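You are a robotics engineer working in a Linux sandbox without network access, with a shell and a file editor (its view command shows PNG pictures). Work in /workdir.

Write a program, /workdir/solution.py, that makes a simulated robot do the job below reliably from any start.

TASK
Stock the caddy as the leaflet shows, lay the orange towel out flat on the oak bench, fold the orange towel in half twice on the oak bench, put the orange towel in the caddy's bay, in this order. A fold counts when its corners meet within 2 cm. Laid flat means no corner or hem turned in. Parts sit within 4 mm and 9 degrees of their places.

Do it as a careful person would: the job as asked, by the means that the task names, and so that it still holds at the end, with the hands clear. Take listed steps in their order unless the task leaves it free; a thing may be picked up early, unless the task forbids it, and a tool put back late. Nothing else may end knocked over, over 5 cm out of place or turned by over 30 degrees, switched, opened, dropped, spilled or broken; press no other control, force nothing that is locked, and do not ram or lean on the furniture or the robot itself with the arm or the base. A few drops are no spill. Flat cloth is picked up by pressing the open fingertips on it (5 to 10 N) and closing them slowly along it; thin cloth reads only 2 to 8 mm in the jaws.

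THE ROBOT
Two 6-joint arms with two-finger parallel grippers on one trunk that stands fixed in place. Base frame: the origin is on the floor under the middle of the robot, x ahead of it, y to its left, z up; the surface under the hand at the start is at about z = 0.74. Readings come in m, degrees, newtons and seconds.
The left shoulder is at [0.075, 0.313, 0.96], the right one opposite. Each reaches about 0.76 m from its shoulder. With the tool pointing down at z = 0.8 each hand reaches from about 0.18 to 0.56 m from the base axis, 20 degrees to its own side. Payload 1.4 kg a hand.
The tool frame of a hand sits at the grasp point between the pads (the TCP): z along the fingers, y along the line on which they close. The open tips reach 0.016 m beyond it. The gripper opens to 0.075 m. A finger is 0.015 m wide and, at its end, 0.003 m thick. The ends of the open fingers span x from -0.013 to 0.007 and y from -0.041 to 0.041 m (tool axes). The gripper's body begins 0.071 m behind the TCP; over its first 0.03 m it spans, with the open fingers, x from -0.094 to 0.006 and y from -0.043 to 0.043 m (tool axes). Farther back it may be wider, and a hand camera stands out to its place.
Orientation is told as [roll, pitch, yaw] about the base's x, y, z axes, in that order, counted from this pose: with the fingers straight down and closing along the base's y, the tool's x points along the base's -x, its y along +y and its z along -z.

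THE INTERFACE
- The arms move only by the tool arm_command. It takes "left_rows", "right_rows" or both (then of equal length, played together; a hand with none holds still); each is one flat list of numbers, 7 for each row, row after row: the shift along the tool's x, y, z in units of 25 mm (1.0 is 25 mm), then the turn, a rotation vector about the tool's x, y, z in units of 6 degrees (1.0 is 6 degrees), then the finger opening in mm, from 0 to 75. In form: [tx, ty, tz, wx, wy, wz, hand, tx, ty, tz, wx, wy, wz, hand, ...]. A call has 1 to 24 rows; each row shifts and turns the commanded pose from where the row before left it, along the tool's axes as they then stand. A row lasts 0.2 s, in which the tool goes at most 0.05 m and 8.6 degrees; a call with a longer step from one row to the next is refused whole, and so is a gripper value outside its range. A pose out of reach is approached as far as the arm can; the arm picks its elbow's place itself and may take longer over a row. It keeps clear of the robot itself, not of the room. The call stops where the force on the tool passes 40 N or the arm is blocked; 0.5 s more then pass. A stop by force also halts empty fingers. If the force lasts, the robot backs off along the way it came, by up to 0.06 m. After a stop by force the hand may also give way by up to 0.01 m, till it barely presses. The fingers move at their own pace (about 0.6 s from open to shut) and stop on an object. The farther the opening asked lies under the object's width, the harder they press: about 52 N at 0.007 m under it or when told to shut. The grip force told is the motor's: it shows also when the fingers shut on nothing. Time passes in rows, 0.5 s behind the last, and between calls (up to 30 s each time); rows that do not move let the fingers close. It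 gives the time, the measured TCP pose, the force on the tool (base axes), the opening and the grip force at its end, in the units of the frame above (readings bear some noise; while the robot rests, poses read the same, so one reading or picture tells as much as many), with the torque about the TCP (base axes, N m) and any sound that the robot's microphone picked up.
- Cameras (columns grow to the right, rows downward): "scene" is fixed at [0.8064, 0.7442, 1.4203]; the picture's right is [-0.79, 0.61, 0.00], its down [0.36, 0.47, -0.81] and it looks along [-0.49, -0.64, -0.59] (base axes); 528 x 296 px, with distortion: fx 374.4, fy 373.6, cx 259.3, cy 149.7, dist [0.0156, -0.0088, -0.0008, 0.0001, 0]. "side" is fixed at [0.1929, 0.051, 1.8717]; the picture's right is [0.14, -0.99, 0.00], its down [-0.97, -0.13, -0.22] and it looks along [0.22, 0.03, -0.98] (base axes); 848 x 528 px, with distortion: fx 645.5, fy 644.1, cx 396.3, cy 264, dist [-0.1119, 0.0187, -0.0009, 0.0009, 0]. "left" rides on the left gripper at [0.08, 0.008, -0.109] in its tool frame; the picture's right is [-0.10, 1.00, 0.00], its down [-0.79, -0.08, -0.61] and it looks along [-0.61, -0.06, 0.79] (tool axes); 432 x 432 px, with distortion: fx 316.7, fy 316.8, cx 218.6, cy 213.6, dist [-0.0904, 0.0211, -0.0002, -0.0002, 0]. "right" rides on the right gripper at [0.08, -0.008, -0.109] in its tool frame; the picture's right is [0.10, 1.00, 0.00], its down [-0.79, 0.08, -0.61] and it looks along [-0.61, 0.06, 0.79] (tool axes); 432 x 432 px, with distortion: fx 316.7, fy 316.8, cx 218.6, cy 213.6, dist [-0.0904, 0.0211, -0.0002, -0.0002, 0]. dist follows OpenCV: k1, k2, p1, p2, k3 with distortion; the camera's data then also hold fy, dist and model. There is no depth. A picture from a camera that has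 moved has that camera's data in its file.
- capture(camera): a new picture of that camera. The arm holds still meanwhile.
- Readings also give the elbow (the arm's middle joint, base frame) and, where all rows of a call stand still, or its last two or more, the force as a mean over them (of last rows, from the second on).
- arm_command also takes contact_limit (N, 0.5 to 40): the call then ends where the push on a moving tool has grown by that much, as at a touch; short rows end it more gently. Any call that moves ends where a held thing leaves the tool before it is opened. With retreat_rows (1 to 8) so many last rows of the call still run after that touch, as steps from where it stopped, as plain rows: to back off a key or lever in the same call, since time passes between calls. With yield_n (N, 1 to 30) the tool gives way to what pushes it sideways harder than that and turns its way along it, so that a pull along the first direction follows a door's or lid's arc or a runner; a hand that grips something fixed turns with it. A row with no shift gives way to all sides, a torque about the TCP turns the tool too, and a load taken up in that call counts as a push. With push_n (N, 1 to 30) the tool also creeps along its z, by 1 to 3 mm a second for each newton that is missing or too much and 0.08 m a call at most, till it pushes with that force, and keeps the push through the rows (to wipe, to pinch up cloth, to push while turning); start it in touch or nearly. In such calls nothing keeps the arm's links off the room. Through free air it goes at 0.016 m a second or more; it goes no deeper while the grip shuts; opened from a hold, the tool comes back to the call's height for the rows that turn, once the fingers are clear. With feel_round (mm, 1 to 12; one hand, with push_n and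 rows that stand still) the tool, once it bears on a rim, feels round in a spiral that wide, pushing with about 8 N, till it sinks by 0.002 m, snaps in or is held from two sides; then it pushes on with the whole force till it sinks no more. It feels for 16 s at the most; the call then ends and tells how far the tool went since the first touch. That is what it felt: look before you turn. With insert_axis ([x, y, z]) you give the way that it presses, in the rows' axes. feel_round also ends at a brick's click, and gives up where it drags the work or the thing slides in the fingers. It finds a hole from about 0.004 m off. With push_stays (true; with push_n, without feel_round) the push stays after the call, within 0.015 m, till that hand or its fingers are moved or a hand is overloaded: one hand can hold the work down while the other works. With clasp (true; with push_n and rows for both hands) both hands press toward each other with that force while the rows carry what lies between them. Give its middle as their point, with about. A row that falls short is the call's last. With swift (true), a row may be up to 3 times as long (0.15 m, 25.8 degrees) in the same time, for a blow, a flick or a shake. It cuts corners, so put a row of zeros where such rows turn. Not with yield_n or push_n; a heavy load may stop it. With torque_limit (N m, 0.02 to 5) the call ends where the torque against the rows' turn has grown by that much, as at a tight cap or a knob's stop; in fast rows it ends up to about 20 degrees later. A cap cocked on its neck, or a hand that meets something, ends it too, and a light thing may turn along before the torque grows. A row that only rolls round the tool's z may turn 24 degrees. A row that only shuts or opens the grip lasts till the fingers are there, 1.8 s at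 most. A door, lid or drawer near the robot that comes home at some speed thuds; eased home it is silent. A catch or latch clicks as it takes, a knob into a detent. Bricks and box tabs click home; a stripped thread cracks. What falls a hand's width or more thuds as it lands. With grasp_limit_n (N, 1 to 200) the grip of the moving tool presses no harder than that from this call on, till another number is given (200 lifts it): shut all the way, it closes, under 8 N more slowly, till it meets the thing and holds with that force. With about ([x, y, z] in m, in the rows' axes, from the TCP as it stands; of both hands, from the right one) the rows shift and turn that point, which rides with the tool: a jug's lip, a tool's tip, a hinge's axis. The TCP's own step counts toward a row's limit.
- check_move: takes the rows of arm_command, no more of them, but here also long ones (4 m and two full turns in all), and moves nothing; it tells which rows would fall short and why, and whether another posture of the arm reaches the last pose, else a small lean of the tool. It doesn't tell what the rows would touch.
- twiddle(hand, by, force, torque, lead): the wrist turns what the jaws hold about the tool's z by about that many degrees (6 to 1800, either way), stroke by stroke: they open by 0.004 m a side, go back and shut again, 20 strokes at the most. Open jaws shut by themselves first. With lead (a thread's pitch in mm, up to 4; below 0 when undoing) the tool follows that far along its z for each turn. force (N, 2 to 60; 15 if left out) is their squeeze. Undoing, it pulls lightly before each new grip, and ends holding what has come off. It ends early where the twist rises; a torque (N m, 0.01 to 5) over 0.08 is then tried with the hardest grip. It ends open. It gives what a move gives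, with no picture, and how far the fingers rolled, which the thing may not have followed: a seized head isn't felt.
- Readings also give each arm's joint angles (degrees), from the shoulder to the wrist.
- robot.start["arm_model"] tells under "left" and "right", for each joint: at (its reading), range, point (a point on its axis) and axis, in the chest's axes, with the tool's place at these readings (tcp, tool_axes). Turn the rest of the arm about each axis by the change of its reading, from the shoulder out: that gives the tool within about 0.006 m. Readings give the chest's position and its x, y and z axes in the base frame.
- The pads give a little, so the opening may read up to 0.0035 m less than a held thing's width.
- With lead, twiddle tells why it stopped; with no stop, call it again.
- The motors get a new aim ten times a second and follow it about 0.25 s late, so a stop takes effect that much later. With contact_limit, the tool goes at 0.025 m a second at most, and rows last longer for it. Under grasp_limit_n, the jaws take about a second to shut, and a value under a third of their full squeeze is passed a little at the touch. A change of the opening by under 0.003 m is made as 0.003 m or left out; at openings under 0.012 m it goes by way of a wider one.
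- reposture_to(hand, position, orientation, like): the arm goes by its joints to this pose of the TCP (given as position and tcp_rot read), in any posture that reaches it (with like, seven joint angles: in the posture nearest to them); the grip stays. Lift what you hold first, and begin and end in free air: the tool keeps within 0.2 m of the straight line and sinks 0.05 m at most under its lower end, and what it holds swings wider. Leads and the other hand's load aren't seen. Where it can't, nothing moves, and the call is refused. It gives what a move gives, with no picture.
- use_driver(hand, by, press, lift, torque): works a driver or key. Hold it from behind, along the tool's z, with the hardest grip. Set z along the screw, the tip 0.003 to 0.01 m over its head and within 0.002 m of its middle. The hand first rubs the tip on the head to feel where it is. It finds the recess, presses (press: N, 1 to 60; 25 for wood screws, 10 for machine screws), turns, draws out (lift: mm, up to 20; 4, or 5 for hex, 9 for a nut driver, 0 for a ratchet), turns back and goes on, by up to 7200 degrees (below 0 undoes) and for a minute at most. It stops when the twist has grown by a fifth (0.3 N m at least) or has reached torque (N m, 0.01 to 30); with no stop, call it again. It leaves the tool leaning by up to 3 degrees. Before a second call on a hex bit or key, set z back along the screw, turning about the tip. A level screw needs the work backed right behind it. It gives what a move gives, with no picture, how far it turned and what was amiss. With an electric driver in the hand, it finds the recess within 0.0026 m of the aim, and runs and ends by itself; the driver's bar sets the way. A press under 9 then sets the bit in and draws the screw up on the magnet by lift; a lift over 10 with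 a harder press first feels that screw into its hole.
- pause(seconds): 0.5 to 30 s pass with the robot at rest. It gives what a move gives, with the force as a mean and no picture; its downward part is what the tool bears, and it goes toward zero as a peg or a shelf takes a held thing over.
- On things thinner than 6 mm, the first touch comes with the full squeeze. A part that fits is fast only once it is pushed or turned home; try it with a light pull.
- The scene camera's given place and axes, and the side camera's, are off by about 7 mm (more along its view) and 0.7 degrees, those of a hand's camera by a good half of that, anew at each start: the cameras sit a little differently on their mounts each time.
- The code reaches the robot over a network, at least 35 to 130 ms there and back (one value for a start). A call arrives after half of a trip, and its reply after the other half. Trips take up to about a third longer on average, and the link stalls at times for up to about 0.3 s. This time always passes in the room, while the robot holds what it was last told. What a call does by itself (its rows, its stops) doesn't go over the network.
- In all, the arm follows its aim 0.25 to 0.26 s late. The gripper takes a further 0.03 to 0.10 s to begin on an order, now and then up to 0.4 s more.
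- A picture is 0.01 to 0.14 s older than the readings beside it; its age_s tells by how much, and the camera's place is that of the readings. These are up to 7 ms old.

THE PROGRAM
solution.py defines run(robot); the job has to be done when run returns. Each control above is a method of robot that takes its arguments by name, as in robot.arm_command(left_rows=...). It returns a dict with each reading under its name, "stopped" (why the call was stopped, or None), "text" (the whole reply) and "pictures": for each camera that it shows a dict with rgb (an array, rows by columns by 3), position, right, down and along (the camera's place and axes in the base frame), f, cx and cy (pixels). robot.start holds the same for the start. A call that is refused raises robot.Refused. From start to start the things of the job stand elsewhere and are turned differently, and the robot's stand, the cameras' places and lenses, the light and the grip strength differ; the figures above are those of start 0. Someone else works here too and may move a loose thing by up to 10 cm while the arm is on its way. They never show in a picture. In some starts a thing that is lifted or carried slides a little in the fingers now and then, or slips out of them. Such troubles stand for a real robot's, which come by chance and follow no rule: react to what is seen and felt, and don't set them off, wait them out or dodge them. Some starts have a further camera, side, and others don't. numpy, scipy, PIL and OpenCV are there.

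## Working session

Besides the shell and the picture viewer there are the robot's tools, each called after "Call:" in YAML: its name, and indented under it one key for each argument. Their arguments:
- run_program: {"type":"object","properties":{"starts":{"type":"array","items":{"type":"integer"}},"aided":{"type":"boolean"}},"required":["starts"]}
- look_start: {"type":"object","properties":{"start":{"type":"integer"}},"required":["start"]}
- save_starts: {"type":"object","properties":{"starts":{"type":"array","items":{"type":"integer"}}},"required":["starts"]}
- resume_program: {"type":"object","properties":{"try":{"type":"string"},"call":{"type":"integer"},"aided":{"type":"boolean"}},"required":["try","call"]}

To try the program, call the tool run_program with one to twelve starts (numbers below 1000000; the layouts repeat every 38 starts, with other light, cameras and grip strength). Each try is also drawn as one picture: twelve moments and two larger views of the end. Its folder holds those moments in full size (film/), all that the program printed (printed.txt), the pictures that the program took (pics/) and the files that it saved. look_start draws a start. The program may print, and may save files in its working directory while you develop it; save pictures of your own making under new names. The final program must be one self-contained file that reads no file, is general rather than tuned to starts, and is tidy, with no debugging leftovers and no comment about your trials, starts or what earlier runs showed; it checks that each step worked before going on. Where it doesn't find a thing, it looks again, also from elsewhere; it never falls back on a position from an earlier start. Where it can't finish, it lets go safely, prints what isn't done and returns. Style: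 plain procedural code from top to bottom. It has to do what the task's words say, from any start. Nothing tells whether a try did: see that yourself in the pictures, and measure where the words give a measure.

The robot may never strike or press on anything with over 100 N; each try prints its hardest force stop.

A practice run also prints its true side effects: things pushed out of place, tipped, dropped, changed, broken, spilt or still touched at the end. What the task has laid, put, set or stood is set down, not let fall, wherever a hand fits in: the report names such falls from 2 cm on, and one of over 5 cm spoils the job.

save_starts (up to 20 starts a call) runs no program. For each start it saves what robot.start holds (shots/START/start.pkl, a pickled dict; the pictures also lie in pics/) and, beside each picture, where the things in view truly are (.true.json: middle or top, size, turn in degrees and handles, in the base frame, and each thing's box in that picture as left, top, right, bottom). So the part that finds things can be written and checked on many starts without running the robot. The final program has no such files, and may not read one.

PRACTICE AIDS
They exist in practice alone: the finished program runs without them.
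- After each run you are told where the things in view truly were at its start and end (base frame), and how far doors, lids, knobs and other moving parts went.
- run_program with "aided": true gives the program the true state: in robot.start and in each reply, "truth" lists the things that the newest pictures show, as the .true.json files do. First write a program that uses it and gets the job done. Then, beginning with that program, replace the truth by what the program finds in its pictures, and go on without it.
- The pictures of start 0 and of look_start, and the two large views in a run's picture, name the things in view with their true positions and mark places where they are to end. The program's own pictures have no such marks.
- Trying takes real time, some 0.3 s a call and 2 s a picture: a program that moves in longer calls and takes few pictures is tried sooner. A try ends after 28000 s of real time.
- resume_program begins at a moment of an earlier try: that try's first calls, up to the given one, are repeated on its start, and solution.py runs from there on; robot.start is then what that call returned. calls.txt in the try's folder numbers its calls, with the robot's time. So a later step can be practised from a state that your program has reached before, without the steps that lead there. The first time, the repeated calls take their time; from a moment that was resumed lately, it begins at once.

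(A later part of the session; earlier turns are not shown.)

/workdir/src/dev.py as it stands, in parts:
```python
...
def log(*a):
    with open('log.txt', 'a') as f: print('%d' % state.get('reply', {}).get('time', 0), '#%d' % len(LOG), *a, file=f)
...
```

Call:
run_program:
  starts: [152,153,154,155,160,161,165,168,170,172,174,176]
  aided: true

```text
start 152: the program ran to its end; ended at 1793 s after 1196 calls; force stops 0; side effects: none; picture: runs/038_start152/film.png
truly, at the start (base frame, m): grey cleaning caddy middle [0.407, -0.29, 0.754], turned -10.0 degrees; blue screen spray middle [0.515, 0.417, 0.808], turned -93.0 degrees; red air blower middle [0.44, 0.419, 0.808], turned -93.0 degrees; white swab tube middle [0.446, 0.347, 0.787], turned -93.0 degrees; yellow key brush middle [0.605, 0.29, 0.794], turned 172.0 degrees; green gel tub middle [0.345, 0.425, 0.772], turned -93.0 degrees; purple lube bottle middle [0.318, 0.354, 0.786], turned -93.0 degrees; pink keycap puller middle [0.381, 0.351, 0.798], turned -93.0 degrees; orange towel middle [0.464, 0.112, 0.758], its own corners [[0.428, 0.151, 0.743], [0.353, 0.051, 0.75], [0.599, 0.05, 0.743], [0.55, 0.24, 0.744]], 38% lying open; oak bench top [0.607, 0.03, 0.74], turned -90.0 degrees; caddy's bay top [0.396, -0.347, 0.746], turned -10.0 degrees; beige supplies tray middle [0.418, 0.387, 0.746], turned -93.0 degrees
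truly, at the end (base frame, m): grey cleaning caddy middle [0.407, -0.29, 0.754], turned -10.0 degrees; blue screen spray middle [0.346, -0.145, 0.81], turned 131.0 degrees; red air blower middle [0.41, -0.176, 0.816], turned -140.0 degrees; white swab tube middle [0.469, -0.167, 0.789], turned 147.0 degrees; yellow key brush middle [0.522, -0.176, 0.8], turned 87.0 degrees; green gel tub middle [0.358, -0.204, 0.774], turned 60.0 degrees; purple lube bottle middle [0.432, -0.217, 0.788], turned -149.0 degrees; pink keycap puller middle [0.489, -0.228, 0.8], turned 168.0 degrees; orange towel middle [0.335, 0.272, 0.764], its own corners [[0.255, 0.376, 0.763], [0.274, 0.28, 0.755], [0.257, 0.289, 0.745], [0.259, 0.274, 0.743]], 22% lying open; oak bench top [0.607, 0.03, 0.74], turned -90.0 degrees; caddy's bay top [0.396, -0.348, 0.746], turned -10.0 degrees; beige supplies tray middle [0.418, 0.387, 0.746], turned -93.0 degrees; light tiles lead middle [0.442, -0.637, 1.012]; light tiles plug middle [0.5, -0.623, 1.0], turned -180.0 degrees

start 153: the program ran to its end; ended at 1759 s after 1151 calls; force stops 1, the hardest at 46 N; side effects: none; picture: runs/038_start153/film.png
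truly, at the start (base frame, m): grey cleaning caddy middle [0.46, -0.345, 0.754], turned -93.0 degrees; blue screen spray middle [0.426, 0.383, 0.808], turned -83.0 degrees; red air blower middle [0.351, 0.372, 0.808], turned -83.0 degrees; white swab tube middle [0.37, 0.302, 0.787], turned -83.0 degrees; yellow key brush middle [0.633, 0.315, 0.794], turned 119.0 degrees; green gel tub middle [0.257, 0.36, 0.772], turned -83.0 degrees; purple lube bottle middle [0.243, 0.286, 0.786], turned -83.0 degrees; pink keycap puller middle [0.305, 0.294, 0.798], turned -83.0 degrees; orange towel middle [0.35, 0.088, 0.758], its own corners [[0.304, 0.114, 0.743], [0.292, -0.018, 0.748], [0.483, 0.074, 0.743], [0.372, 0.226, 0.744]], 38% lying open; oak bench top [0.557, 0.03, 0.74], turned -90.0 degrees; caddy's bay top [0.401, -0.342, 0.746], turned -93.0 degrees; beige supplies tray middle [0.336, 0.336, 0.746], turned -83.0 degrees; caddy leaflet middle [0.679, 0.039, 0.873], turned -85.0 degrees
truly, at the end (base frame, m): grey cleaning caddy middle [0.46, -0.345, 0.754], turned -93.0 degrees; blue screen spray middle [0.597, -0.263, 0.81], turned -175.0 degrees; red air blower middle [0.594, -0.327, 0.81], turned 74.0 degrees; white swab tube middle [0.591, -0.389, 0.789], turned 80.0 degrees; yellow key brush middle [0.588, -0.444, 0.8], turned 49.0 degrees; green gel tub middle [0.54, -0.285, 0.774], turned -150.0 degrees; purple lube bottle middle [0.536, -0.359, 0.788], turned -167.0 degrees; pink keycap puller middle [0.534, -0.417, 0.8], turned 153.0 degrees; orange towel middle [0.399, 0.034, 0.744], its own corners [[0.545, -0.12, 0.743], [0.275, -0.117, 0.756], [0.249, 0.192, 0.743], [0.556, 0.19, 0.743]], 95% lying open; oak bench top [0.557, 0.03, 0.74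], turned -90.0 degrees; caddy's bay top [0.401, -0.342, 0.746], turned -93.0 degrees; beige supplies tray middle [0.328, 0.425, 0.746], turned -80.0 degrees; light tiles lead middle [0.392, -0.637, 1.012]; light tiles plug middle [0.45, -0.623, 1.0], turned -180.0 degrees

start 154: the program ran to its end; ended at 1753 s after 1174 calls; force stops 1, the hardest at 43 N; side effects: none; picture: runs/038_start154/film.png
truly, at the start (base frame, m): grey cleaning caddy middle [0.507, -0.415, 0.754], turned -79.0 degrees; blue screen spray middle [0.488, 0.375, 0.808], turned -86.0 degrees; red air blower middle [0.413, 0.368, 0.808], turned -86.0 degrees; white swab tube middle [0.428, 0.297, 0.787], turned -86.0 degrees; yellow key brush middle [0.512, 0.277, 0.798], turned 142.0 degrees; green gel tub middle [0.318, 0.361, 0.772], turned -86.0 degrees; purple lube bottle middle [0.301, 0.287, 0.786], turned -86.0 degrees; pink keycap puller middle [0.363, 0.292, 0.798], turned -86.0 degrees; orange towel middle [0.391, 0.036, 0.758], its own corners [[0.355, 0.076, 0.743], [0.303, -0.049, 0.748], [0.511, -0.017, 0.743], [0.448, 0.17, 0.744]], 39% lying open; oak bench top [0.607, -0.02, 0.74], turned -90.0 degrees; caddy's bay top [0.45, -0.426, 0.746], turned -79.0 degrees; beige supplies tray middle [0.396, 0.332, 0.746], turned -86.0 degrees; caddy leaflet middle [0.71, -0.037, 0.873], turned -92.0 degrees
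truly, at the end (base frame, m): grey cleaning caddy middle [0.508, -0.415, 0.754], turned -79.0 degrees; blue screen spray middle [0.622, -0.305, 0.81], turned 128.0 degrees; red air blower middle [0.633, -0.365, 0.81], turned 135.0 degrees; white swab tube middle [0.645, -0.429, 0.789], turned 100.0 degrees; yellow key brush middle [0.655, -0.481, 0.8], turned 11.0 degrees; green gel tub middle [0.572, -0.339, 0.774], turned 156.0 degrees; purple lube bottle middle [0.585, -0.412, 0.788], turned 147.0 degrees; pink keycap puller middle [0.596, -0.468, 0.8], turned 167.0 degrees; orange towel middle [0.331, 0.054, 0.747], its own corners [[0.253, 0.173, 0.743], [0.263, -0.094, 0.743], [0.263, -0.096, 0.749], [0.25, 0.18, 0.758]], 48% lying open; oak bench top [0.607, -0.02, 0.74], turned -90.0 degrees; caddy's bay top [0.45, -0.426, 0.746], turned -79.0 degrees; beige supplies tray middle [0.401, 0.37, 0.746], turned -84.0 degrees; light tiles lead middle [0.442, -0.687, 1.012]; light tiles plug middle [0.5, -0.673, 1.0], turned -180.0 degrees

start 155: the program ran to its end; ended at 1769 s after 1256 calls; force stops 1, the hardest at 47 N; side effects: none; picture: runs/038_start155/film.png
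truly, at the start (base frame, m): grey cleaning caddy middle [0.332, -0.326, 0.754], turned -171.0 degrees; blue screen spray middle [0.415, 0.324, 0.808], turned -86.0 degrees; red air blower middle [0.34, 0.317, 0.808], turned -86.0 degrees; white swab tube middle [0.355, 0.246, 0.787], turned -86.0 degrees; yellow key brush middle [0.51, 0.3, 0.794], turned 16.0 degrees; green gel tub middle [0.245, 0.309, 0.772], turned -86.0 degrees; purple lube bottle middle [0.228, 0.236, 0.786], turned -86.0 degrees; pink keycap puller middle [0.29, 0.241, 0.798], turned -86.0 degrees; orange towel middle [0.414, 0.062, 0.758], its own corners [[0.378, 0.101, 0.743], [0.303, 0.001, 0.75], [0.549, 0.0, 0.743], [0.5, 0.19, 0.744]], 38% lying open; oak bench top [0.557, -0.02, 0.74], turned -90.0 degrees; caddy's bay top [0.323, -0.268, 0.746], turned -171.0 degrees; beige supplies tray middle [0.323, 0.281, 0.746], turned -86.0 degrees; caddy leaflet middle [0.704, -0.046, 0.873], turned -83.0 degrees
truly, at the end (base frame, m): grey cleaning caddy middle [0.332, -0.326, 0.754], turned -171.0 degrees; blue screen spray middle [0.442, -0.442, 0.81], turned 145.0 degrees; red air blower middle [0.379, -0.452, 0.81], turned 139.0 degrees; white swab tube middle [0.319, -0.463, 0.789], turned 163.0 degrees; yellow key brush middle [0.264, -0.472, 0.8], turned -129.0 degrees; green gel tub middle [0.408, -0.392, 0.774], turned -102.0 degrees; purple lube bottle middle [0.336, -0.404, 0.788], turned -146.0 degrees; pink keycap puller middle [0.279, -0.412, 0.8], turned -129.0 degrees; orange towel middle [0.27, 0.222, 0.746], its own corners [[0.216, 0.06, 0.749], [0.228, 0.064, 0.768], [0.18, 0.365, 0.751], [0.174, 0.368, 0.746]], 51% lying open; oak bench top [0.557, -0.02, 0.74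], turned -90.0 degrees; caddy's bay top [0.323, -0.268, 0.746], turned -171.0 degrees; beige supplies tray middle [0.304, 0.548, 0.746], turned -93.0 degrees; light tiles lead middle [0.392, -0.687, 1.012]; light tiles plug middle [0.45, -0.673, 1.0], turned -180.0 degrees

start 160: the program ran to its end; ended at 1818 s after 1249 calls; force stops 0; side effects: none; picture: runs/038_start160/film.png
truly, at the start (base frame, m): grey cleaning caddy middle [0.414, -0.446, 0.754], turned -95.0 degrees; blue screen spray middle [0.488, 0.322, 0.808], turned -93.0 degrees; red air blower middle [0.413, 0.324, 0.808], turned -93.0 degrees; white swab tube middle [0.419, 0.252, 0.787], turned -93.0 degrees; yellow key brush middle [0.492, 0.251, 0.798], turned -108.0 degrees; green gel tub middle [0.318, 0.329, 0.772], turned -93.0 degrees; purple lube bottle middle [0.291, 0.258, 0.786], turned -93.0 degrees; pink keycap puller middle [0.354, 0.255, 0.798], turned -93.0 degrees; orange towel middle [0.341, 0.014, 0.757], its own corners [[0.293, 0.04, 0.743], [0.279, -0.092, 0.753], [0.469, -0.011, 0.743], [0.359, 0.17, 0.744]], 41% lying open; oak bench top [0.557, -0.07, 0.74], turned -90.0 degrees; caddy's bay top [0.356, -0.441, 0.746], turned -95.0 degrees; beige supplies tray middle [0.391, 0.291, 0.746], turned -93.0 degrees
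truly, at the end (base frame, m): grey cleaning caddy middle [0.414, -0.446, 0.754], turned -95.0 degrees; blue screen spray middle [0.552, -0.369, 0.81], turned -127.0 degrees; red air blower middle [0.549, -0.433, 0.81], turned -136.0 degrees; white swab tube middle [0.543, -0.496, 0.789], turned 125.0 degrees; yellow key brush middle [0.539, -0.55, 0.8], turned -166.0 degrees; green gel tub middle [0.497, -0.389, 0.774], turned -149.0 degrees; purple lube bottle middle [0.489, -0.464, 0.788], turned -113.0 degrees; pink keycap puller middle [0.485, -0.522, 0.8], turned 165.0 degrees; orange towel middle [0.356, 0.023, 0.751], its own corners [[0.263, -0.098, 0.748], [0.271, -0.124, 0.75], [0.248, 0.18, 0.743], [0.522, 0.047, 0.772]], 57% lying open; oak bench top [0.557, -0.07, 0.74], turned -90.0 degrees; caddy's bay top [0.356, -0.441, 0.746], turned -95.0 degrees; beige supplies tray middle [0.416, 0.47, 0.746], turned -86.0 degrees; light tiles lead middle [0.392, -0.737, 1.012]; light tiles plug middle [0.45, -0.723, 1.0], turned -180.0 degrees

start 161: the program ran to its end; ended at 1805 s after 1262 calls; force stops 0; side effects: none; picture: runs/038_start161/film.png
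truly, at the start (base frame, m): grey cleaning caddy middle [0.554, -0.425, 0.754], turned -1.0 degrees; blue screen spray middle [0.599, 0.278, 0.808], turned -89.0 degrees; red air blower middle [0.524, 0.275, 0.808], turned -89.0 degrees; white swab tube middle [0.535, 0.203, 0.787], turned -89.0 degrees; yellow key brush middle [0.699, 0.154, 0.794], turned 41.0 degrees; green gel tub middle [0.429, 0.272, 0.772], turned -89.0 degrees; purple lube bottle middle [0.407, 0.2, 0.786], turned -89.0 degrees; pink keycap puller middle [0.47, 0.201, 0.798], turned -89.0 degrees; orange towel middle [0.514, -0.069, 0.757], its own corners [[0.481, -0.027, 0.743], [0.419, -0.149, 0.748], [0.634, -0.136, 0.743], [0.588, 0.075, 0.744]], 41% lying open; oak bench top [0.707, -0.12, 0.74], turned -90.0 degrees; caddy's bay top [0.553, -0.483, 0.746], turned -1.0 degrees; beige supplies tray middle [0.505, 0.24, 0.746], turned -89.0 degrees
truly, at the end (base frame, m): grey cleaning caddy middle [0.554, -0.425, 0.754], turned -1.0 degrees; blue screen spray middle [0.469, -0.291, 0.81], turned -178.0 degrees; red air blower middle [0.532, -0.292, 0.81], turned -149.0 degrees; white swab tube middle [0.594, -0.293, 0.789], turned -171.0 degrees; yellow key brush middle [0.649, -0.294, 0.8], turned -56.0 degrees; green gel tub middle [0.49, -0.348, 0.774], turned 101.0 degrees; purple lube bottle middle [0.565, -0.349, 0.788], turned 54.0 degrees; pink keycap puller middle [0.624, -0.349, 0.8], turned -144.0 degrees; orange towel middle [0.386, 0.07, 0.75], its own corners [[0.296, 0.18, 0.754], [0.292, -0.059, 0.743], [0.301, -0.067, 0.743], [0.341, 0.222, 0.743]], 45% lying open; oak bench top [0.707, -0.12, 0.74], turned -90.0 degrees; caddy's bay top [0.553, -0.483, 0.746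], turned -1.0 degrees; beige supplies tray middle [0.505, 0.331, 0.746], turned -88.0 degrees

start 165: the program ran to its end; ended at 1760 s after 1214 calls; force stops 1, the hardest at 43 N; side effects: none; picture: runs/038_start165/film.png
truly, at the start (base frame, m): grey cleaning caddy middle [0.524, -0.368, 0.754], turned 75.0 degrees; blue screen spray middle [0.416, 0.432, 0.808], turned -85.0 degrees; red air blower middle [0.342, 0.424, 0.808], turned -85.0 degrees; white swab tube middle [0.358, 0.353, 0.787], turned -85.0 degrees; yellow key brush middle [0.537, 0.329, 0.794], turned 179.0 degrees; green gel tub middle [0.247, 0.415, 0.772], turned -85.0 degrees; purple lube bottle middle [0.231, 0.341, 0.786], turned -85.0 degrees; pink keycap puller middle [0.294, 0.347, 0.798], turned -85.0 degrees; orange towel middle [0.349, 0.116, 0.758], its own corners [[0.309, 0.154, 0.743], [0.274, 0.02, 0.748], [0.475, 0.081, 0.743], [0.393, 0.263, 0.744]], 39% lying open; oak bench top [0.557, 0.03, 0.74], turned -90.0 degrees; caddy's bay top [0.58, -0.384, 0.746], turned 75.0 degrees; beige supplies tray middle [0.325, 0.388, 0.746], turned -85.0 degrees; caddy leaflet middle [0.711, 0.065, 0.873], turned -105.0 degrees
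truly, at the end (base frame, m): grey cleaning caddy middle [0.524, -0.368, 0.754], turned 75.0 degrees; blue screen spray middle [0.373, -0.421, 0.81], turned 95.0 degrees; red air blower middle [0.391, -0.359, 0.81], turned 141.0 degrees; white swab tube middle [0.405, -0.3, 0.789], turned 121.0 degrees; yellow key brush middle [0.42, -0.246, 0.8], turned 78.0 degrees; green gel tub middle [0.434, -0.412, 0.774], turned 109.0 degrees; purple lube bottle middle [0.453, -0.34, 0.788], turned 51.0 degrees; pink keycap puller middle [0.469, -0.283, 0.8], turned 167.0 degrees; orange towel middle [0.313, 0.16, 0.747], its own corners [[0.212, 0.025, 0.751], [0.215, 0.02, 0.746], [0.266, 0.303, 0.743], [0.273, 0.321, 0.77]], 51% lying open; oak bench top [0.557, 0.03, 0.74], turned -90.0 degrees; caddy's bay top [0.58, -0.384, 0.746], turned 75.0 degrees; beige supplies tray middle [0.318, 0.435, 0.746], turned -86.0 degrees; light tiles lead middle [0.392, -0.637, 1.012]; light tiles plug middle [0.45, -0.623, 1.0], turned -180.0 degrees

start 168: the program ran to its end; ended at 1822 s after 1143 calls; force stops 0; side effects: none; picture: runs/038_start168/film.png
truly, at the start (base frame, m): grey cleaning caddy middle [0.461, -0.405, 0.754], turned -104.0 degrees; blue screen spray middle [0.474, 0.333, 0.808], turned -98.0 degrees; red air blower middle [0.399, 0.341, 0.808], turned -98.0 degrees; white swab tube middle [0.399, 0.269, 0.787], turned -98.0 degrees; yellow key brush middle [0.565, 0.28, 0.794], turned -75.0 degrees; green gel tub middle [0.305, 0.355, 0.772], turned -98.0 degrees; purple lube bottle middle [0.272, 0.287, 0.786], turned -98.0 degrees; pink keycap puller middle [0.335, 0.278, 0.798], turned -98.0 degrees; orange towel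 middle [0.398, 0.02, 0.758], its own corners [[0.376, 0.066, 0.743], [0.29, -0.033, 0.751], [0.491, -0.07, 0.743], [0.505, 0.116, 0.744]], 37% lying open; oak bench top [0.607, -0.02, 0.74], turned -90.0 degrees; caddy's bay top [0.405, -0.39, 0.746], turned -104.0 degrees; beige supplies tray middle [0.375, 0.311, 0.746], turned -98.0 degrees
truly, at the end (base frame, m): grey cleaning caddy middle [0.462, -0.405, 0.754], turned -104.0 degrees; blue screen spray middle [0.612, -0.351, 0.81], turned -159.0 degrees; red air blower middle [0.597, -0.413, 0.81], turned -164.0 degrees; white swab tube middle [0.58, -0.474, 0.789], turned 62.0 degrees; yellow key brush middle [0.567, -0.527, 0.8], turned 168.0 degrees; green gel tub middle [0.553, -0.361, 0.774], turned 100.0 degrees; purple lube bottle middle [0.534, -0.434, 0.788], turned 122.0 degrees; pink keycap puller middle [0.52, -0.49, 0.8], turned 131.0 degrees; orange towel middle [0.422, 0.038, 0.744], its own corners [[0.262, -0.109, 0.743], [0.274, 0.202, 0.746], [0.532, 0.185, 0.743], [0.533, -0.117, 0.743]], 91% lying open; oak bench top [0.607, -0.02, 0.74], turned -90.0 degrees; caddy's bay top [0.405, -0.39, 0.746], turned -104.0 degrees; beige supplies tray middle [0.375, 0.345, 0.746], turned -98.0 degrees; light tiles lead middle [0.442, -0.687, 1.012]; light tiles plug middle [0.5, -0.673, 1.0], turned -180.0 degrees

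start 170: the program ran to its end; ended at 565 s after 385 calls; force stops 0; side effects: none; picture: runs/038_start170/film.png
truly, at the start (base frame, m): grey cleaning caddy middle [0.511, -0.36, 0.754], turned 14.0 degrees; blue screen spray middle [0.533, 0.421, 0.808], turned -79.0 degrees; red air blower middle [0.46, 0.404, 0.808], turned -79.0 degrees; white swab tube middle [0.484, 0.335, 0.787], turned -79.0 degrees; yellow key brush middle [0.569, 0.294, 0.794], turned 179.0 degrees; green gel tub middle [0.367, 0.385, 0.772], turned -79.0 degrees; purple lube bottle middle [0.358, 0.31, 0.786], turned -79.0 degrees; pink keycap puller middle [0.42, 0.323, 0.798], turned -79.0 degrees; orange towel middle [0.476, 0.091, 0.755], its own corners [[0.436, 0.134, 0.743], [0.39, 0.0, 0.743], [0.594, 0.056, 0.743], [0.55, 0.248, 0.745]], 46% lying open; oak bench top [0.658, 0.03, 0.74], turned -90.0 degrees; caddy's bay top [0.525, -0.417, 0.746], turned 14.0 degrees; beige supplies tray middle [0.447, 0.367, 0.746], turned -79.0 degrees
truly, at the end (base frame, m): grey cleaning caddy middle [0.511, -0.36, 0.754], turned 14.0 degrees; blue screen spray middle [0.395, -0.253, 0.81], turned 174.0 degrees; red air blower middle [0.456, -0.238, 0.81], turned -156.0 degrees; white swab tube middle [0.517, -0.222, 0.789], turned -178.0 degrees; yellow key brush middle [0.57, -0.21, 0.8], turned 88.0 degrees; green gel tub middle [0.367, 0.385, 0.772], turned -79.0 degrees; purple lube bottle middle [0.358, 0.31, 0.786], turned -79.0 degrees; pink keycap puller middle [0.671, -0.246, 0.751], turned -2.0 degrees; orange towel middle [0.476, 0.091, 0.755], its own corners [[0.436, 0.134, 0.743], [0.39, 0.0, 0.743], [0.594, 0.056, 0.743], [0.55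, 0.248, 0.745]], 46% lying open; oak bench top [0.658, 0.03, 0.74], turned -90.0 degrees; caddy's bay top [0.525, -0.417, 0.746], turned 14.0 degrees; beige supplies tray middle [0.447, 0.367, 0.746], turned -79.0 degrees; light tiles lead middle [0.492, -0.637, 1.012]; light tiles plug middle [0.55, -0.623, 1.0], turned -180.0 degrees
not done: stock the pink supply, stock the purple supply, stock the green supply, lay the towel flat, fold the towel twice, put the towel in the bay

start 172: the program ran to its end; ended at 1786 s after 1130 calls; force stops 0; side effects: none; picture: runs/038_start172/film.png
truly, at the start (base frame, m): grey cleaning caddy middle [0.478, -0.295, 0.754], turned -14.0 degrees; blue screen spray middle [0.562, 0.318, 0.808], turned -83.0 degrees; red air blower middle [0.488, 0.307, 0.808], turned -83.0 degrees; white swab tube middle [0.507, 0.237, 0.787], turned -83.0 degrees; yellow key brush middle [0.652, 0.234, 0.794], turned 168.0 degrees; green gel tub middle [0.394, 0.295, 0.772], turned -83.0 degrees; purple lube bottle middle [0.38, 0.221, 0.786], turned -83.0 degrees; pink keycap puller middle [0.443, 0.229, 0.798], turned -83.0 degrees; orange towel middle [0.514, 0.043, 0.758], its own corners [[0.482, 0.086, 0.743], [0.418, -0.035, 0.748], [0.629, -0.015, 0.743], [0.583, 0.18, 0.744]], 40% lying open; oak bench top [0.707, -0.07, 0.74], turned -90.0 degrees; caddy's bay top [0.464, -0.351, 0.746], turned -14.0 degrees; beige supplies tray middle [0.473, 0.271, 0.746], turned -83.0 degrees
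truly, at the end (base frame, m): grey cleaning caddy middle [0.478, -0.294, 0.754], turned -14.0 degrees; blue screen spray middle [0.426, -0.145, 0.81], turned 175.0 degrees; red air blower middle [0.487, -0.16, 0.81], turned -147.0 degrees; white swab tube middle [0.546, -0.176, 0.789], turned 174.0 degrees; yellow key brush middle [0.6, -0.187, 0.8], turned 64.0 degrees; green gel tub middle [0.435, -0.206, 0.774], turned 96.0 degrees; purple lube bottle middle [0.507, -0.223, 0.788], turned -108.0 degrees; pink keycap puller middle [0.564, -0.238, 0.8], turned 162.0 degrees; orange towel middle [0.469, -0.365, 0.758], its own corners [[0.386, -0.415, 0.749], [0.384, -0.421, 0.755], [0.377, -0.426, 0.762], [0.375, -0.404, 0.766]], 28% lying open; oak bench top [0.707, -0.07, 0.74], turned -90.0 degrees; caddy's bay top [0.464, -0.351, 0.746], turned -14.0 degrees; beige supplies tray middle [0.475, 0.445, 0.746], turned -83.0 degrees; light tiles lead middle [0.542, -0.737, 1.012]
not done: lay the towel flat, fold the towel twice, put the towel in the bay

start 174: the program ran to its end; ended at 1787 s after 1228 calls; force stops 0; side effects: none; picture: runs/038_start174/film.png
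truly, at the start (base frame, m): grey cleaning caddy middle [0.439, -0.261, 0.754], turned -1.0 degrees; blue screen spray middle [0.54, 0.373, 0.808], turned -96.0 degrees; red air blower middle [0.466, 0.378, 0.808], turned -96.0 degrees; white swab tube middle [0.468, 0.306, 0.787], turned -96.0 degrees; yellow key brush middle [0.602, 0.348, 0.794], turned 121.0 degrees; green gel tub middle [0.371, 0.388, 0.772], turned -96.0 degrees; purple lube bottle middle [0.341, 0.319, 0.786], turned -96.0 degrees; pink keycap puller middle [0.403, 0.312, 0.798], turned -96.0 degrees; orange towel middle [0.514, 0.112, 0.758], its own corners [[0.478, 0.151, 0.743], [0.403, 0.051, 0.75], [0.649, 0.05, 0.743], [0.6, 0.24, 0.744]], 38% lying open; oak bench top [0.658, 0.03, 0.74], turned -90.0 degrees; caddy's bay top [0.438, -0.32, 0.746], turned -1.0 degrees; beige supplies tray middle [0.442, 0.346, 0.746], turned -96.0 degrees
truly, at the end (base frame, m): grey cleaning caddy middle [0.439, -0.261, 0.754], turned -1.0 degrees; blue screen spray middle [0.354, -0.128, 0.81], turned 158.0 degrees; red air blower middle [0.417, -0.128, 0.81], turned -179.0 degrees; white swab tube middle [0.479, -0.13, 0.789], turned 158.0 degrees; yellow key brush middle [0.534, -0.13, 0.8], turned 84.0 degrees; green gel tub middle [0.377, -0.184, 0.774], turned 66.0 degrees; purple lube bottle middle [0.451, -0.186, 0.788], turned -134.0 degrees; pink keycap puller middle [0.509, -0.185, 0.8], turned -167.0 degrees; orange towel middle [0.337, 0.125, 0.747], its own corners [[0.267, 0.275, 0.753], [0.271, 0.286, 0.743], [0.266, -0.03, 0.744], [0.261, -0.03, 0.75]], 51% lying open; oak bench top [0.658, 0.03, 0.74], turned -90.0 degrees; caddy's bay top [0.438, -0.32, 0.746], turned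 -1.0 degrees; beige supplies tray middle [0.443, 0.431, 0.746], turned -96.0 degrees; light tiles lead middle [0.492, -0.637, 1.012]; light tiles plug middle [0.55, -0.623, 1.0], turned -180.0 degrees

start 176: the program ran to its end; ended at 1779 s after 1170 calls; force stops 0; side effects: none; picture: runs/038_start176/film.png
truly, at the start (base frame, m): grey cleaning caddy middle [0.416, -0.301, 0.754], turned -2.0 degrees; blue screen spray middle [0.466, 0.337, 0.808], turned -84.0 degrees; red air blower middle [0.392, 0.327, 0.808], turned -84.0 degrees; white swab tube middle [0.409, 0.256, 0.787], turned -84.0 degrees; yellow key brush middle [0.657, 0.223, 0.794], turned -113.0 degrees; green gel tub middle [0.298, 0.317, 0.772], turned -84.0 degrees; purple lube bottle middle [0.282, 0.243, 0.786], turned -84.0 degrees; pink keycap puller middle [0.345, 0.25, 0.798], turned -84.0 degrees; orange towel middle [0.405, 0.076, 0.757], its own corners [[0.371, 0.122, 0.743], [0.312, -0.006, 0.748], [0.523, 0.021, 0.743], [0.463, 0.215, 0.743]], 41% lying open; oak bench top [0.607, -0.02, 0.74], turned -90.0 degrees; caddy's bay top [0.414, -0.36, 0.746], turned -2.0 degrees; beige supplies tray middle [0.376, 0.291, 0.746], turned -84.0 degrees
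truly, at the end (base frame, m): grey cleaning caddy middle [0.416, -0.301, 0.754], turned -2.0 degrees; blue screen spray middle [0.334, -0.166, 0.81], turned 169.0 degrees; red air blower middle [0.397, -0.168, 0.81], turned -137.0 degrees; white swab tube middle [0.459, -0.17, 0.789], turned -175.0 degrees; yellow key brush middle [0.514, -0.173, 0.8], turned 170.0 degrees; green gel tub middle [0.354, -0.222, 0.774], turned 112.0 degrees; purple lube bottle middle [0.429, -0.224, 0.788], turned -144.0 degrees; pink keycap puller middle [0.486, -0.229, 0.8], turned 113.0 degrees; orange towel middle [0.395, 0.133, 0.757], its own corners [[0.333, 0.175, 0.76], [0.348, 0.206, 0.756], [0.343, 0.226, 0.749], [0.338, 0.232, 0.743]], 24% lying open; oak bench top [0.607, -0.02, 0.74], turned -90.0 degrees; caddy's bay top [0.414, -0.36, 0.746], turned -2.0 degrees; beige supplies tray middle [0.38, 0.356, 0.746], turned -84.0 degrees; light tiles lead middle [0.442, -0.687, 1.012]; light tiles plug middle [0.5, -0.673, 1.0], turned -180.0 degrees
```

```bash
cd /workdir && cp -r src src_038 && python t56.py 038 2>&1 | cut -c1-900; cat t63.py
```

```text
Traceback (most recent call last):
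  File "/workdir/t56.py", line 23, in <module>
    elif w[2]=='TEST' and w[3]!='shove': out.append('<%s %s %s>'%(w[3][0],w[4][2:],w[5]))
                                                                                   ~^^^
IndexError: list index out of range
# per-layer offsets through fold 2 and the stows
import sys,re,glob,json,numpy as np
run=sys.argv[1]
def nums(s): return np.array([float(x) for x in re.findall(r'-?\d+\.?\d*(?:e-?\d+)?',s)])
def C(l): return np.array(json.loads(re.search(r'\[\[.*?\]\]',l).group(0)))
for f in sorted(glob.glob('runs/%s_start*/log.txt'%run), key=lambda s:int(re.search(r'start(\d+)',s).group(1))):
    s=int(re.search(r'start(\d+)',f).group(1)); order=None; on=False
    if len(sys.argv)>2 and str(s) not in sys.argv[2:]: continue
    for l in open(f):
        w=l.split()
        if len(w)<3 or not w[0].isdigit(): continue
        if w[2]=='fold2':
            c0=last; o=np.argsort(c0[:,1]); R,Lf=o[:2],o[2:]
            L1,L2=R[np.argsort(c0[R,2])]; L4,L3=Lf[np.argsort(c0[Lf,2])]; order=[L1,L2,L3,L4]
            way=(c0[R].mean(0)-c0[Lf].mean(0))*[1,1,0]; way/=np.linalg.norm(way); on=True; print('\n%d'%s,end=' ')
        elif w[2]=='stow' and on:
            v=nums(' '.join(w[3:])); way2=np.array([v[8],v[9],0]); yaw=np.radians(v[5]-90); way=np.array([np.cos(yaw),np.sin(yaw),0]); print('\n    stow near%d lean%d t%d'%(v[0]*1000,v[16],v[6]),end=' ')
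        elif w[2]=='shove' and on: print('\n    shove',end=' ')
        elif w[2]=='closed' and on: v=nums(' '.join(w[4:])); print('cl',v[:6].round().astype(int).tolist(),'w%.1f'%(v[9]*1000),end=' ')
        elif w[2]=='TOWEL':
            last=C(l)
            if on and w[3] in('seen','end'):
                if w[3]=='end': way=way2
                lat=np.array([-way[1],way[0],0]); c=last[order]-last[order[1]]
                print('a',(c@way).round().astype(int).tolist(),'l',(c@lat).round().astype(int).tolist(),'z',(last[order,2]-740).tolist(),end=' ')
                if w[3]=='end': on=False
        elif w[2]=='ROUND': on=False
print()
```

```bash
cd /workdir && cat t56.py; grep -v -E "station|odds|edge |pair|creases" runs/038_start174/log.txt | awk '$1>600' | cut -c1-230 | head -120
```

```text
import sys,re,glob,json,numpy as np
run=sys.argv[1]
for f in sorted(glob.glob('runs/%s_start*/log.txt'%run), key=lambda s:int(re.search(r'start(\d+)',s).group(1))):
    s=int(re.search(r'start(\d+)',f).group(1)); out=[]; last=None; stage=0
    for l in open(f):
        w=l.split()
        if len(w)<3 or not w[0].isdigit(): continue
        if w[2]=='TOWEL':
            c=np.array(json.loads(re.search(r'\[\[.*?\]\]',l).group(0)))[:,:2]; rest=l.split(']]')[1].split()
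            D=np.linalg.norm(c[:,None]-c[None],axis=2)
            if w[3]=='seen':
                if stage==1: out.append('F1(%d,%d)'%tuple(sorted(D[np.triu_indices(4,1)])[:2]))
                elif stage==2: out.append('F2(%d)'%D.max())
                elif stage==3: out.append('S(%d)'%(D.max()))
                elif stage==4: out.append('Sh(%d)'%(D.max()))
                else: out.append(rest[0])
                stage=0
            if w[3]=='end': out.append('END(%d)'%D.max()); stage=0
        elif w[2]=='fold1': stage=1
        elif w[2]=='fold2': stage=2
        elif w[2]=='shove': stage=4
        elif w[2]=='stow': stage=3
        elif w[2]=='TEST' and w[3]!='shove': out.append('<%s %s %s>'%(w[3][0],w[4][2:],w[5]))
        elif w[2]=='PINCH': out.append('x')
        elif w[2]=='THICK': out.append('th')
        elif w[2]=='IN': out.append('way')
        elif w[2]=='PUT': out.append('PD')
        elif w[2]=='draw': out.append('DO')
        elif w[2]=='MARK' and w[3]=='stocked': out.append('@'+w[0])
        elif w[2]=='ROUND': out.append('|%s|'%('OK' if 'None' in l else 'no'))
    print(s,s%38,' '.join(out))
602 #93 MARK room 602.2
602 #93 travel l 0.0 0.024 [0.158 0.165]
605 #93 move l 12  [0.3566 0.1248 0.9745] [-0.5 -0.2 -1.6] 74.6  
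605 #94 travel l 0.0 0.034 [0.163 0.145]
606 #94 move l 5  [0.4461 0.122  0.9567] [ 0.7  1.2 -0.8] 74.6  
606 #95 travel l 0.0 0.029 [0.144 0.075]
609 #95 move l 11  [0.2872 0.3889 0.9723] [-2.8 -1.1  2.3] 74.6  
609 #95 travel r 0.0 0.025 [0.074 0.107]
613 #95 move r 16  [0.321  0.0489 0.9531] [-0.4  1.4 -1.2] 74.6  
613 #96 travel r 0.0 0.042 [0.105 0.116]
615 #96 move r 5  [0.414  0.058  0.9307] [3.3 1.1 2. ] 74.6  
615 #97 travel r 0.0 0.025 [0.118 0.075]
619 #97 move r 16  [ 0.2901 -0.3923  0.9716] [ 0.1 -2.3  1.6] 74.6  
619 #97 cloth 0.394 0 [0.545 0.116 0.743]
619 #97 TOWEL seen [[478, 151, 743], [403, 51, 750], [649, 50, 743], [600, 240, 744]] 0.38 0.795 
619 #97 room 0.05 0.1 0.152
619 #97 shape [[0.421, 0.059], [0.665, 0.017], [0.608, 0.214], [0.466, 0.212]] [[159.0, 205.0], [248.0, 142.0]] [ 0.002  0.004  0.004 -0.021] 1.065
619 #97 travel l 0.0 0.012 [0.072 0.034]
623 #97 move l 12  [0.5778 0.2123 0.7914] [ 2.  -1.1 -0.3] 49.6  
624 #97 move l 4  [0.5741 0.2137 0.7703] [-1.8  0.3 -3.5] 49.6  
625 #97 nudge l [-0.5  0.2 -4.1] [-4.4 -0.6  0.4] 
626 #97 nudge l [ 1.8 -0.4 -0.6] [ 1.4  0.1 -0.5] 
627 #97 nudge l [-0.4  0.2  1.4] [-2.3  0.9  0.1] 
628 #97 nudge l [ 0.1 -0.2  0.5] [ 3.5 -0.4 -1. ] 
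629 #97 nudge l [ 0.5 -0.   1.1] [ 3.6 -0.7 -1.1] 
630 #97 nudge l [ 0.8 -0.1 -1.4] [ 2.6  0.4 -0.6] 
631 #97 nudge l [ 1.3 -0.3  0. ] [ 2.1 -0.9  0.1] 
632 #97 nudge l [ 0.6 -0.  -1.9] [ 0.9 -0.5  0.2] 
633 #97 nudge l [ 0.7 -0.1 -1.6] [ 0.7 -0.1  0.9] 
634 #97 nudge l [-0.2 -0.5 -1.8] [-4.   1.5  1. ] 
635 #97 nudge l [-0.3  0.1 -0.5] [-4.7  1.6  1.6] 
636 #97 nudge l [ 0.1  0.8 -0.4] [-3.3  0.   2.2] 
637 #97 nudge l [-0.7  0.5 -1.7] [-0.1 -0.8  8.2] 
638 #97 nudge l [ 0.  -0.  -0.1] [-0.9 -0.6  9.2] 
638 #97 pressed left [ 2.3  0.5 -0.5  0.3  0.3  0.7] [-0.9, -0.6, 9.2] 
638 #97 travel r 0.24 -0.003 [0.076 0.034]
644 #97 move r 30  [0.4032 0.0684 0.9221] [-29.5 -35.8 131.2] 49.6  right hand out of reach, approached as far as the arm can: row 1 (row 1: the arm would meet the other arm; short by 0.018 m and 0.0 degrees)
645 #97 move r 21  [0.4028 0.0681 0.9201] [-29.9 -36.1 147.2] 49.6  right hand out of reach, approached as far as the arm can: row 1 (row 1: the arm would meet the other arm; short by 0.013 m and 1.0 degrees)
646 #97 nudge r [ 0.1 -0.1 -0.1] [-0.7 -1.6  0.8] 
647 #97 nudge r [-0.  -0.1 -0.1] [-0.6 -1.2  0.3] 
647 #97 nudge r [ 0.  -0.  -0.1] [-0.6 -0.1  1. ] 
648 #97 nudge r [-0.  -0.1 -0.1] [-0.5 -1.2  1.1] 
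649 #97 nudge r [0. 0. 0.] [-0.1 -1.4  0.6] 
650 #97 nudge r [ 0.   0.1 -0.1] [-0.4 -0.2 -0.3] 
650 #97 PINCH FAILED [0.0496, 0.0496]
652 #97 move l 9 t [0.582  0.2134 0.7615] [ 3.9 -0.5  2.3] 49.6  
652 #97 move r 9 t [0.3811 0.0413 0.9355] [-21.7 -26.7  15.9] 49.6  
652 #97 TOWEL opened [[478, 151, 743], [403, 51, 750], [649, 50, 743], [601, 241, 742]] 0.38 0.795 
654 #97 move l 7  [0.5771 0.2164 0.8173] [ 0.3  1.  -1.7] 49.6  
654 #97 move r 7  [0.3795 0.0509 1.004 ] [-21.5 -17.5  25.2] 49.6  
654 #97 travel r 0.0 0.011 [0.115 0.075]
658 #97 move r 15  [ 0.2924 -0.3874  0.969 ] [ 2.4  2.6 -1. ] 49.6  
658 #97 travel l 0.0 0.014 [0.01  0.172]
661 #97 move l 11  [0.3764 0.148  0.9777] [-0.2 -0.3  1.6] 74.6  
661 #98 travel l 0.0 0.031 [0.173 0.15 ]
662 #98 move l 5  [0.4663 0.1461 0.9555] [ 0.8  1.3 -2. ] 74.6  
662 #99 travel l 0.0 0.029 [0.148 0.075]
665 #99 move l 11  [0.2878 0.3885 0.9734] [-2.2 -1.5  3.4] 74.6  
665 #99 travel r 0.0 0.018 [0.075 0.119]
669 #99 move r 16  [0.3399 0.0718 0.9555] [-2.  -2.   1.1] 74.6  
669 #100 travel r 0.0 0.013 [0.12  0.137]
671 #100 move r 4  [0.4063 0.0748 0.9577] [3.  0.9 2. ] 74.6  
671 #101 travel r 0.0 0.02 [0.14  0.075]
675 #101 move r 17  [ 0.2907 -0.3909  0.9713] [ 0.7 -0.9  1.3] 74.6  
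675 #101 cloth 0.392 0 [0.543 0.118 0.743]
675 #101 TOWEL seen [[478, 151, 743], [403, 51, 750], [649, 50, 743], [601, 242, 744]] 0.38 0.795 
675 #101 room 0.05 0.099 0.151
675 #101 shape [[0.437, 0.056], [0.658, 0.005], [0.602, 0.266], [0.426, 0.148]] [[93.0, 267.0], [227.0, 212.0]] [-0.003 -0.007 -0.024 -0.003] 0.953
675 #101 travel l 0.0 0.012 [0.072 0.034]
682 #101 move l 26  [0.5767 0.214  0.7906] [ 8.7  1.4 -0.8] 59.6  
683 #101 move l 4  [0.563  0.2124 0.7716] [-5.  -0.2 -1.7] 59.6  
684 #101 nudge l [ 4.  -0.2  3. ] [ 1.1  0.3 -0.3] 
685 #101 nudge l [ 3.1 -0.8 -0.1] [1.9 0.8 0.2] 
686 #101 nudge l [-2.1  0.2 -1.9] [-3.6 -0.3  0.3] 
687 #101 nudge l [ 0.8 -0.2 -1. ] [-0.8  0.9  0.2] 
688 #101 nudge l [-0.8  0.2 -2.5] [-6.9  0.   1.9] 
689 #101 nudge l [-0.1  0.  -2. ] [-1.4 -0.2  0.7] 
690 #101 nudge l [ 0.3 -0.1 -4.3] [0.6 0.1 1.9] 
691 #101 nudge l [ 0.2  0.  -1. ] [-1.1 -0.6  2.1] 
692 #101 nudge l [ 0.1 -0.1 -0.3] [-1.1 -0.2  3.4] 
693 #101 nudge l [-0.3  0.3 -1. ] [ 2.8 -0.6  4.4] 
694 #101 nudge l [-0.6  1.1 -1.9] [-0.6  0.6 10. ] 
696 #101 nudge l [-0.1 -0.  -0. ] [-2.  -0.4  9.9] 
696 #101 pressed left [-0.5  0.5 -0.8  0.2 -0.5  0.2] [-2.0, -0.4, 9.9] 
696 #101 travel r 0.06 0.001 [0.075 0.034]
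701 #101 move r 23  [0.4496 0.1123 0.7865] [-1.5  0.1 -3.7] 59.6  
702 #101 move r 3  [0.4523 0.1131 0.7752] [1.2 0.9 3. ] 59.6  
703 #101 nudge r [ 0.2 -0.1 -2.5] [ 0.6 -0.3  1.4] 
704 #101 nudge r [ 0.3 -1.1 -1.5] [0.3 0.  3.3] 
705 #101 nudge r [-0.2  0.1 -0.4] [-0.5 -0.2  3. ] 
706 #101 nudge r [ 0.8  0.6 -1.9] [-2.2 -2.5  2.1] 
707 #101 nudge r [-0.1 -0.1  0. ] [-1.2 -0.6  3.3] 
708 #101 nudge r [-0.9  0.5 -0.3] [-1.  -1.1  2.4] 
709 #101 nudge r [ 0.1 -0.  -0.2] [-1.  -2.1  3.5] 
710 #101 nudge r [ 1.2  1.1 -1.8] [-2.5 -3.3  5.5] 
711 #101 nudge r [ 0.7  0.4 -0.9] [-2.1 -3.7  5.4] 
712 #101 nudge r [ 1.2  0.8 -1. ] [-2.9 -3.   6.4] 
713 #101 nudge r [ 1.2  1.  -0.4] [-3.2 -3.7  5.9] 
714 #101 nudge r [ 2.6  2.3 -0.4] [-0.2 -1.5  6.1] 
715 #101 nudge r [ 1.6  1.3 -1.1] [-1.6 -2.3  8.2] 
716 #101 nudge r [ 1.7  1.4 -0.3] [-4.  -3.9  8.6] 
717 #101 nudge r [0.8 0.4 0.9] [-0.3 -1.3  5.6] 
718 #101 nudge r [-1.  -1.  -1.8] [-0.8 -1.3  9. ] 
719 #101 nudge r [-0.  -0.  -0.3] [-2.  -1.3 11.1] 
719 #101 pressed right [12.3  9.   3.7  0.1  4.1  0.2] [-2.0, -1.3, 11.1] 
729 #103 move l 16 t [0.5676 0.212  0.7588] [17.9 -8.3 31.9] 4.0  
729 #103 move r 16 t [0.4632 0.121  0.761 ] [33.6 33.1 54.1] 8.4  
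729 #103 closed left [-0.4 -0.4 -0.6 -0.  -0.6  0.3] [0.9, 0.7, 9.3] 0.004 scoop 0 
729 #103 closed right [13.1  9.3  3.3  0.4  4.3 -0.2] [-0.3, -0.5, 9.7] 0.0084 scoop 0 
731 #103 move l 5  [0.5682 0.2112 0.771 ] [ 0.5 -1.   1.7] 4.0  
731 #103 move r 5  [0.4656 0.1212 0.7679] [ 1.4 -0.2 -0.4] 8.4  
731 #103 TOWEL pinched [[492, 148, 744], [410, 47, 758], [647, 48, 743], [584, 240, 743]] 0.36 0.794 
740 #103 move l 36 t [0.6086 0.1976 1.0865] [-0.1 -2.7 -3.7] 4.0  
740 #103 move r 36 t [0.6087 0.0689 1.0673] [  0.2   5.  -22.8] 8.2  
740 #103 TOWEL hung [[638, 111, 1051], [594, 67, 941], [653, 81, 872], [617, 202, 1040]] 0.13 1.124 
742 #103 move l 3 t [0.612  0.201  1.0904] [ 1.9 -3.2 -1.7] 4.0  
742 #103 move r 3 t [0.6075 0.0638 1.0732] [ -1.    4.8 -16.9] 8.2  
742 #103 span 0.13 0.1227 0.004 0.0082
743 #103 move l 3 t [0.6099 0.2048 1.0914] [-0.2 -5.4 -0.8] 4.0  
743 #103 move r 3 t [0.6069 0.0592 1.0763] [ -1.6   6.2 -13.8] 8.2  
```

```bash
cd /workdir && cat > t56.py <<'EOF'
import sys,re,glob,json,numpy as np
run=sys.argv[1]
for f in sorted(glob.glob('runs/%s_start*/log.txt'%run), key=lambda s:int(re.search(r'start(\d+)',s).group(1))):
    s=int(re.search(r'start(\d+)',f).group(1)); out=[]; last=None; stage=0
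    for l in open(f):
        w=l.split()
        if len(w)<3 or not w[0].isdigit(): continue
        if w[2]=='TOWEL':
            c=np.array(json.loads(re.search(r'\[\[.*?\]\]',l).group(0)))[:,:2]; rest=l.split(']]')[1].split()
            D=np.linalg.norm(c[:,None]-c[None],axis=2)
            if w[3]=='seen':
                if stage==1: out.append('F1(%d,%d)'%tuple(sorted(D[np.triu_indices(4,1)])[:2]))
                elif stage==5: out.append('U(%d,%d)'%tuple(sorted(D[np.triu_indices(4,1)])[:2])+rest[0])
                elif stage==2: out.append('F2(%d)'%D.max())
                elif stage==3: out.append('S(%d)'%(D.max()))
                elif stage==4: out.append('Sh(%d)'%(D.max()))
                else: out.append(rest[0])
                stage=0
            if w[3]=='end': out.append('END(%d)'%D.max()); stage=0
        elif w[2]=='fold1': stage=1
        elif w[2]=='fold2': stage=2
        elif w[2]=='shove': stage=4
        elif w[2]=='unfold': stage=5
        elif w[2]=='open': out.append('OS')
        elif w[2] in('stow','straddle'): stage=3
        elif w[2]=='TEST' and w[3]!='shove': out.append('<%s %s>'%(w[3][0],w[4]))
        elif w[2]=='PINCH': out.append('x')
        elif w[2]=='THICK': out.append('th')
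        elif w[2]=='IN': out.append('way')
        elif w[2]=='PUT': out.append('PD')
        elif w[2]=='draw': out.append('DO')
        elif w[2]=='MARK' and w[3] in('stocked','laid'): out.append('@'+w[0])
        elif w[2]=='ROUND': out.append('|%s|'%('OK' if 'None' in l else 'no'))
    print(s,s%38,' '.join(out))
EOF
python t56.py 038 | cut -c1-900
```

```text
152 0 @634 0.38 x 0.48 0.94 0.94 x 0.97 0.99 x 0.97 @1190 F1(17,21) F2(26) Sh(31) <b A> S(42) <b B> S(42) <b C> S(43) th U(13,22)0.28 U(16,17)0.33
153 1 @871 0.38 0.85 0.93 1.0 @1179 F1(4,15) PD F2(300) 0.5 way x F2(300) way x F2(300) way x F2(300) OS 0.5 DO 0.44 x 0.44 0.68
154 2 @685 0.39 0.91 0.96 1.0 @972 F1(2,15) PD F2(305) 0.51 OS 0.94 0.99 @1311 F1(12,28) OS 0.98 1.0 @1577 F1(4,16) PD F2(276)
155 3 @576 0.38 0.9 0.93 0.97 0.98 1.0 @1054 F1(4,34) OS th OS 0.93 0.98 @1374 F1(4,16) PD F2(302) OS 1.0 @1611 F1(12,19) PD
160 8 @568 0.41 0.88 0.96 1.0 x 0.97 x 0.93 x 0.93 1.0 @1153 F1(12,18) PD F2(314) 0.5 OS x OS x OS 0.53 0.57 0.58 0.58
161 9 @580 0.41 0.95 x 0.92 0.94 x 0.98 @971 F1(10,17) PD F2(308) 0.48 OS th OS th OS 0.81 0.96 @1420 F1(1,39) PD F2(305) 0.47 OS x OS x OS x OS th
165 13 @584 0.39 0.89 0.87 1.0 @877 F1(1,9) PD F2(311) 0.51 way x F2(311) way x F2(311) way x F2(311) OS 0.51 DO 0.37 0.58 x 0.58 0.64 1.0 @1531 F1(4,11) PD F2(306) 0.51 way x F2(306) way x F2(306) way x
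168 16 @675 0.37 0.81 x 0.81 x 0.81 0.95 0.95 1.0 @1270 F1(2,17) PD F2(311) 0.51 way x F2(311) way x F2(311) way x F2(311) OS x OS 0.91 x 0.9 x
170 18 
172 20 @619 0.4 0.76 PD 0.22 DO 0.38 0.53 0.92 x 0.95 0.85 1.0 @1473 F1(5,15) PD F2(315) F2(22) <r A> END(22)
174 22 @565 0.38 x 0.38 0.46 0.65 1.0 @971 F1(3,14) PD F2(309) F2(22) <b C> S(29) <b A> S(54) U(11,28)0.35 0.35 0.99 0.97 1.0 @1697
176 24 @605 0.41 0.86 0.84 0.96 x 0.93 x 0.93 0.97 1.0 @1230 F1(11,20) F2(13) <b A> S(12) <b B> S(16) <b C> S(24) U(11,26)0.25 th U(8,23)0.24 th
```

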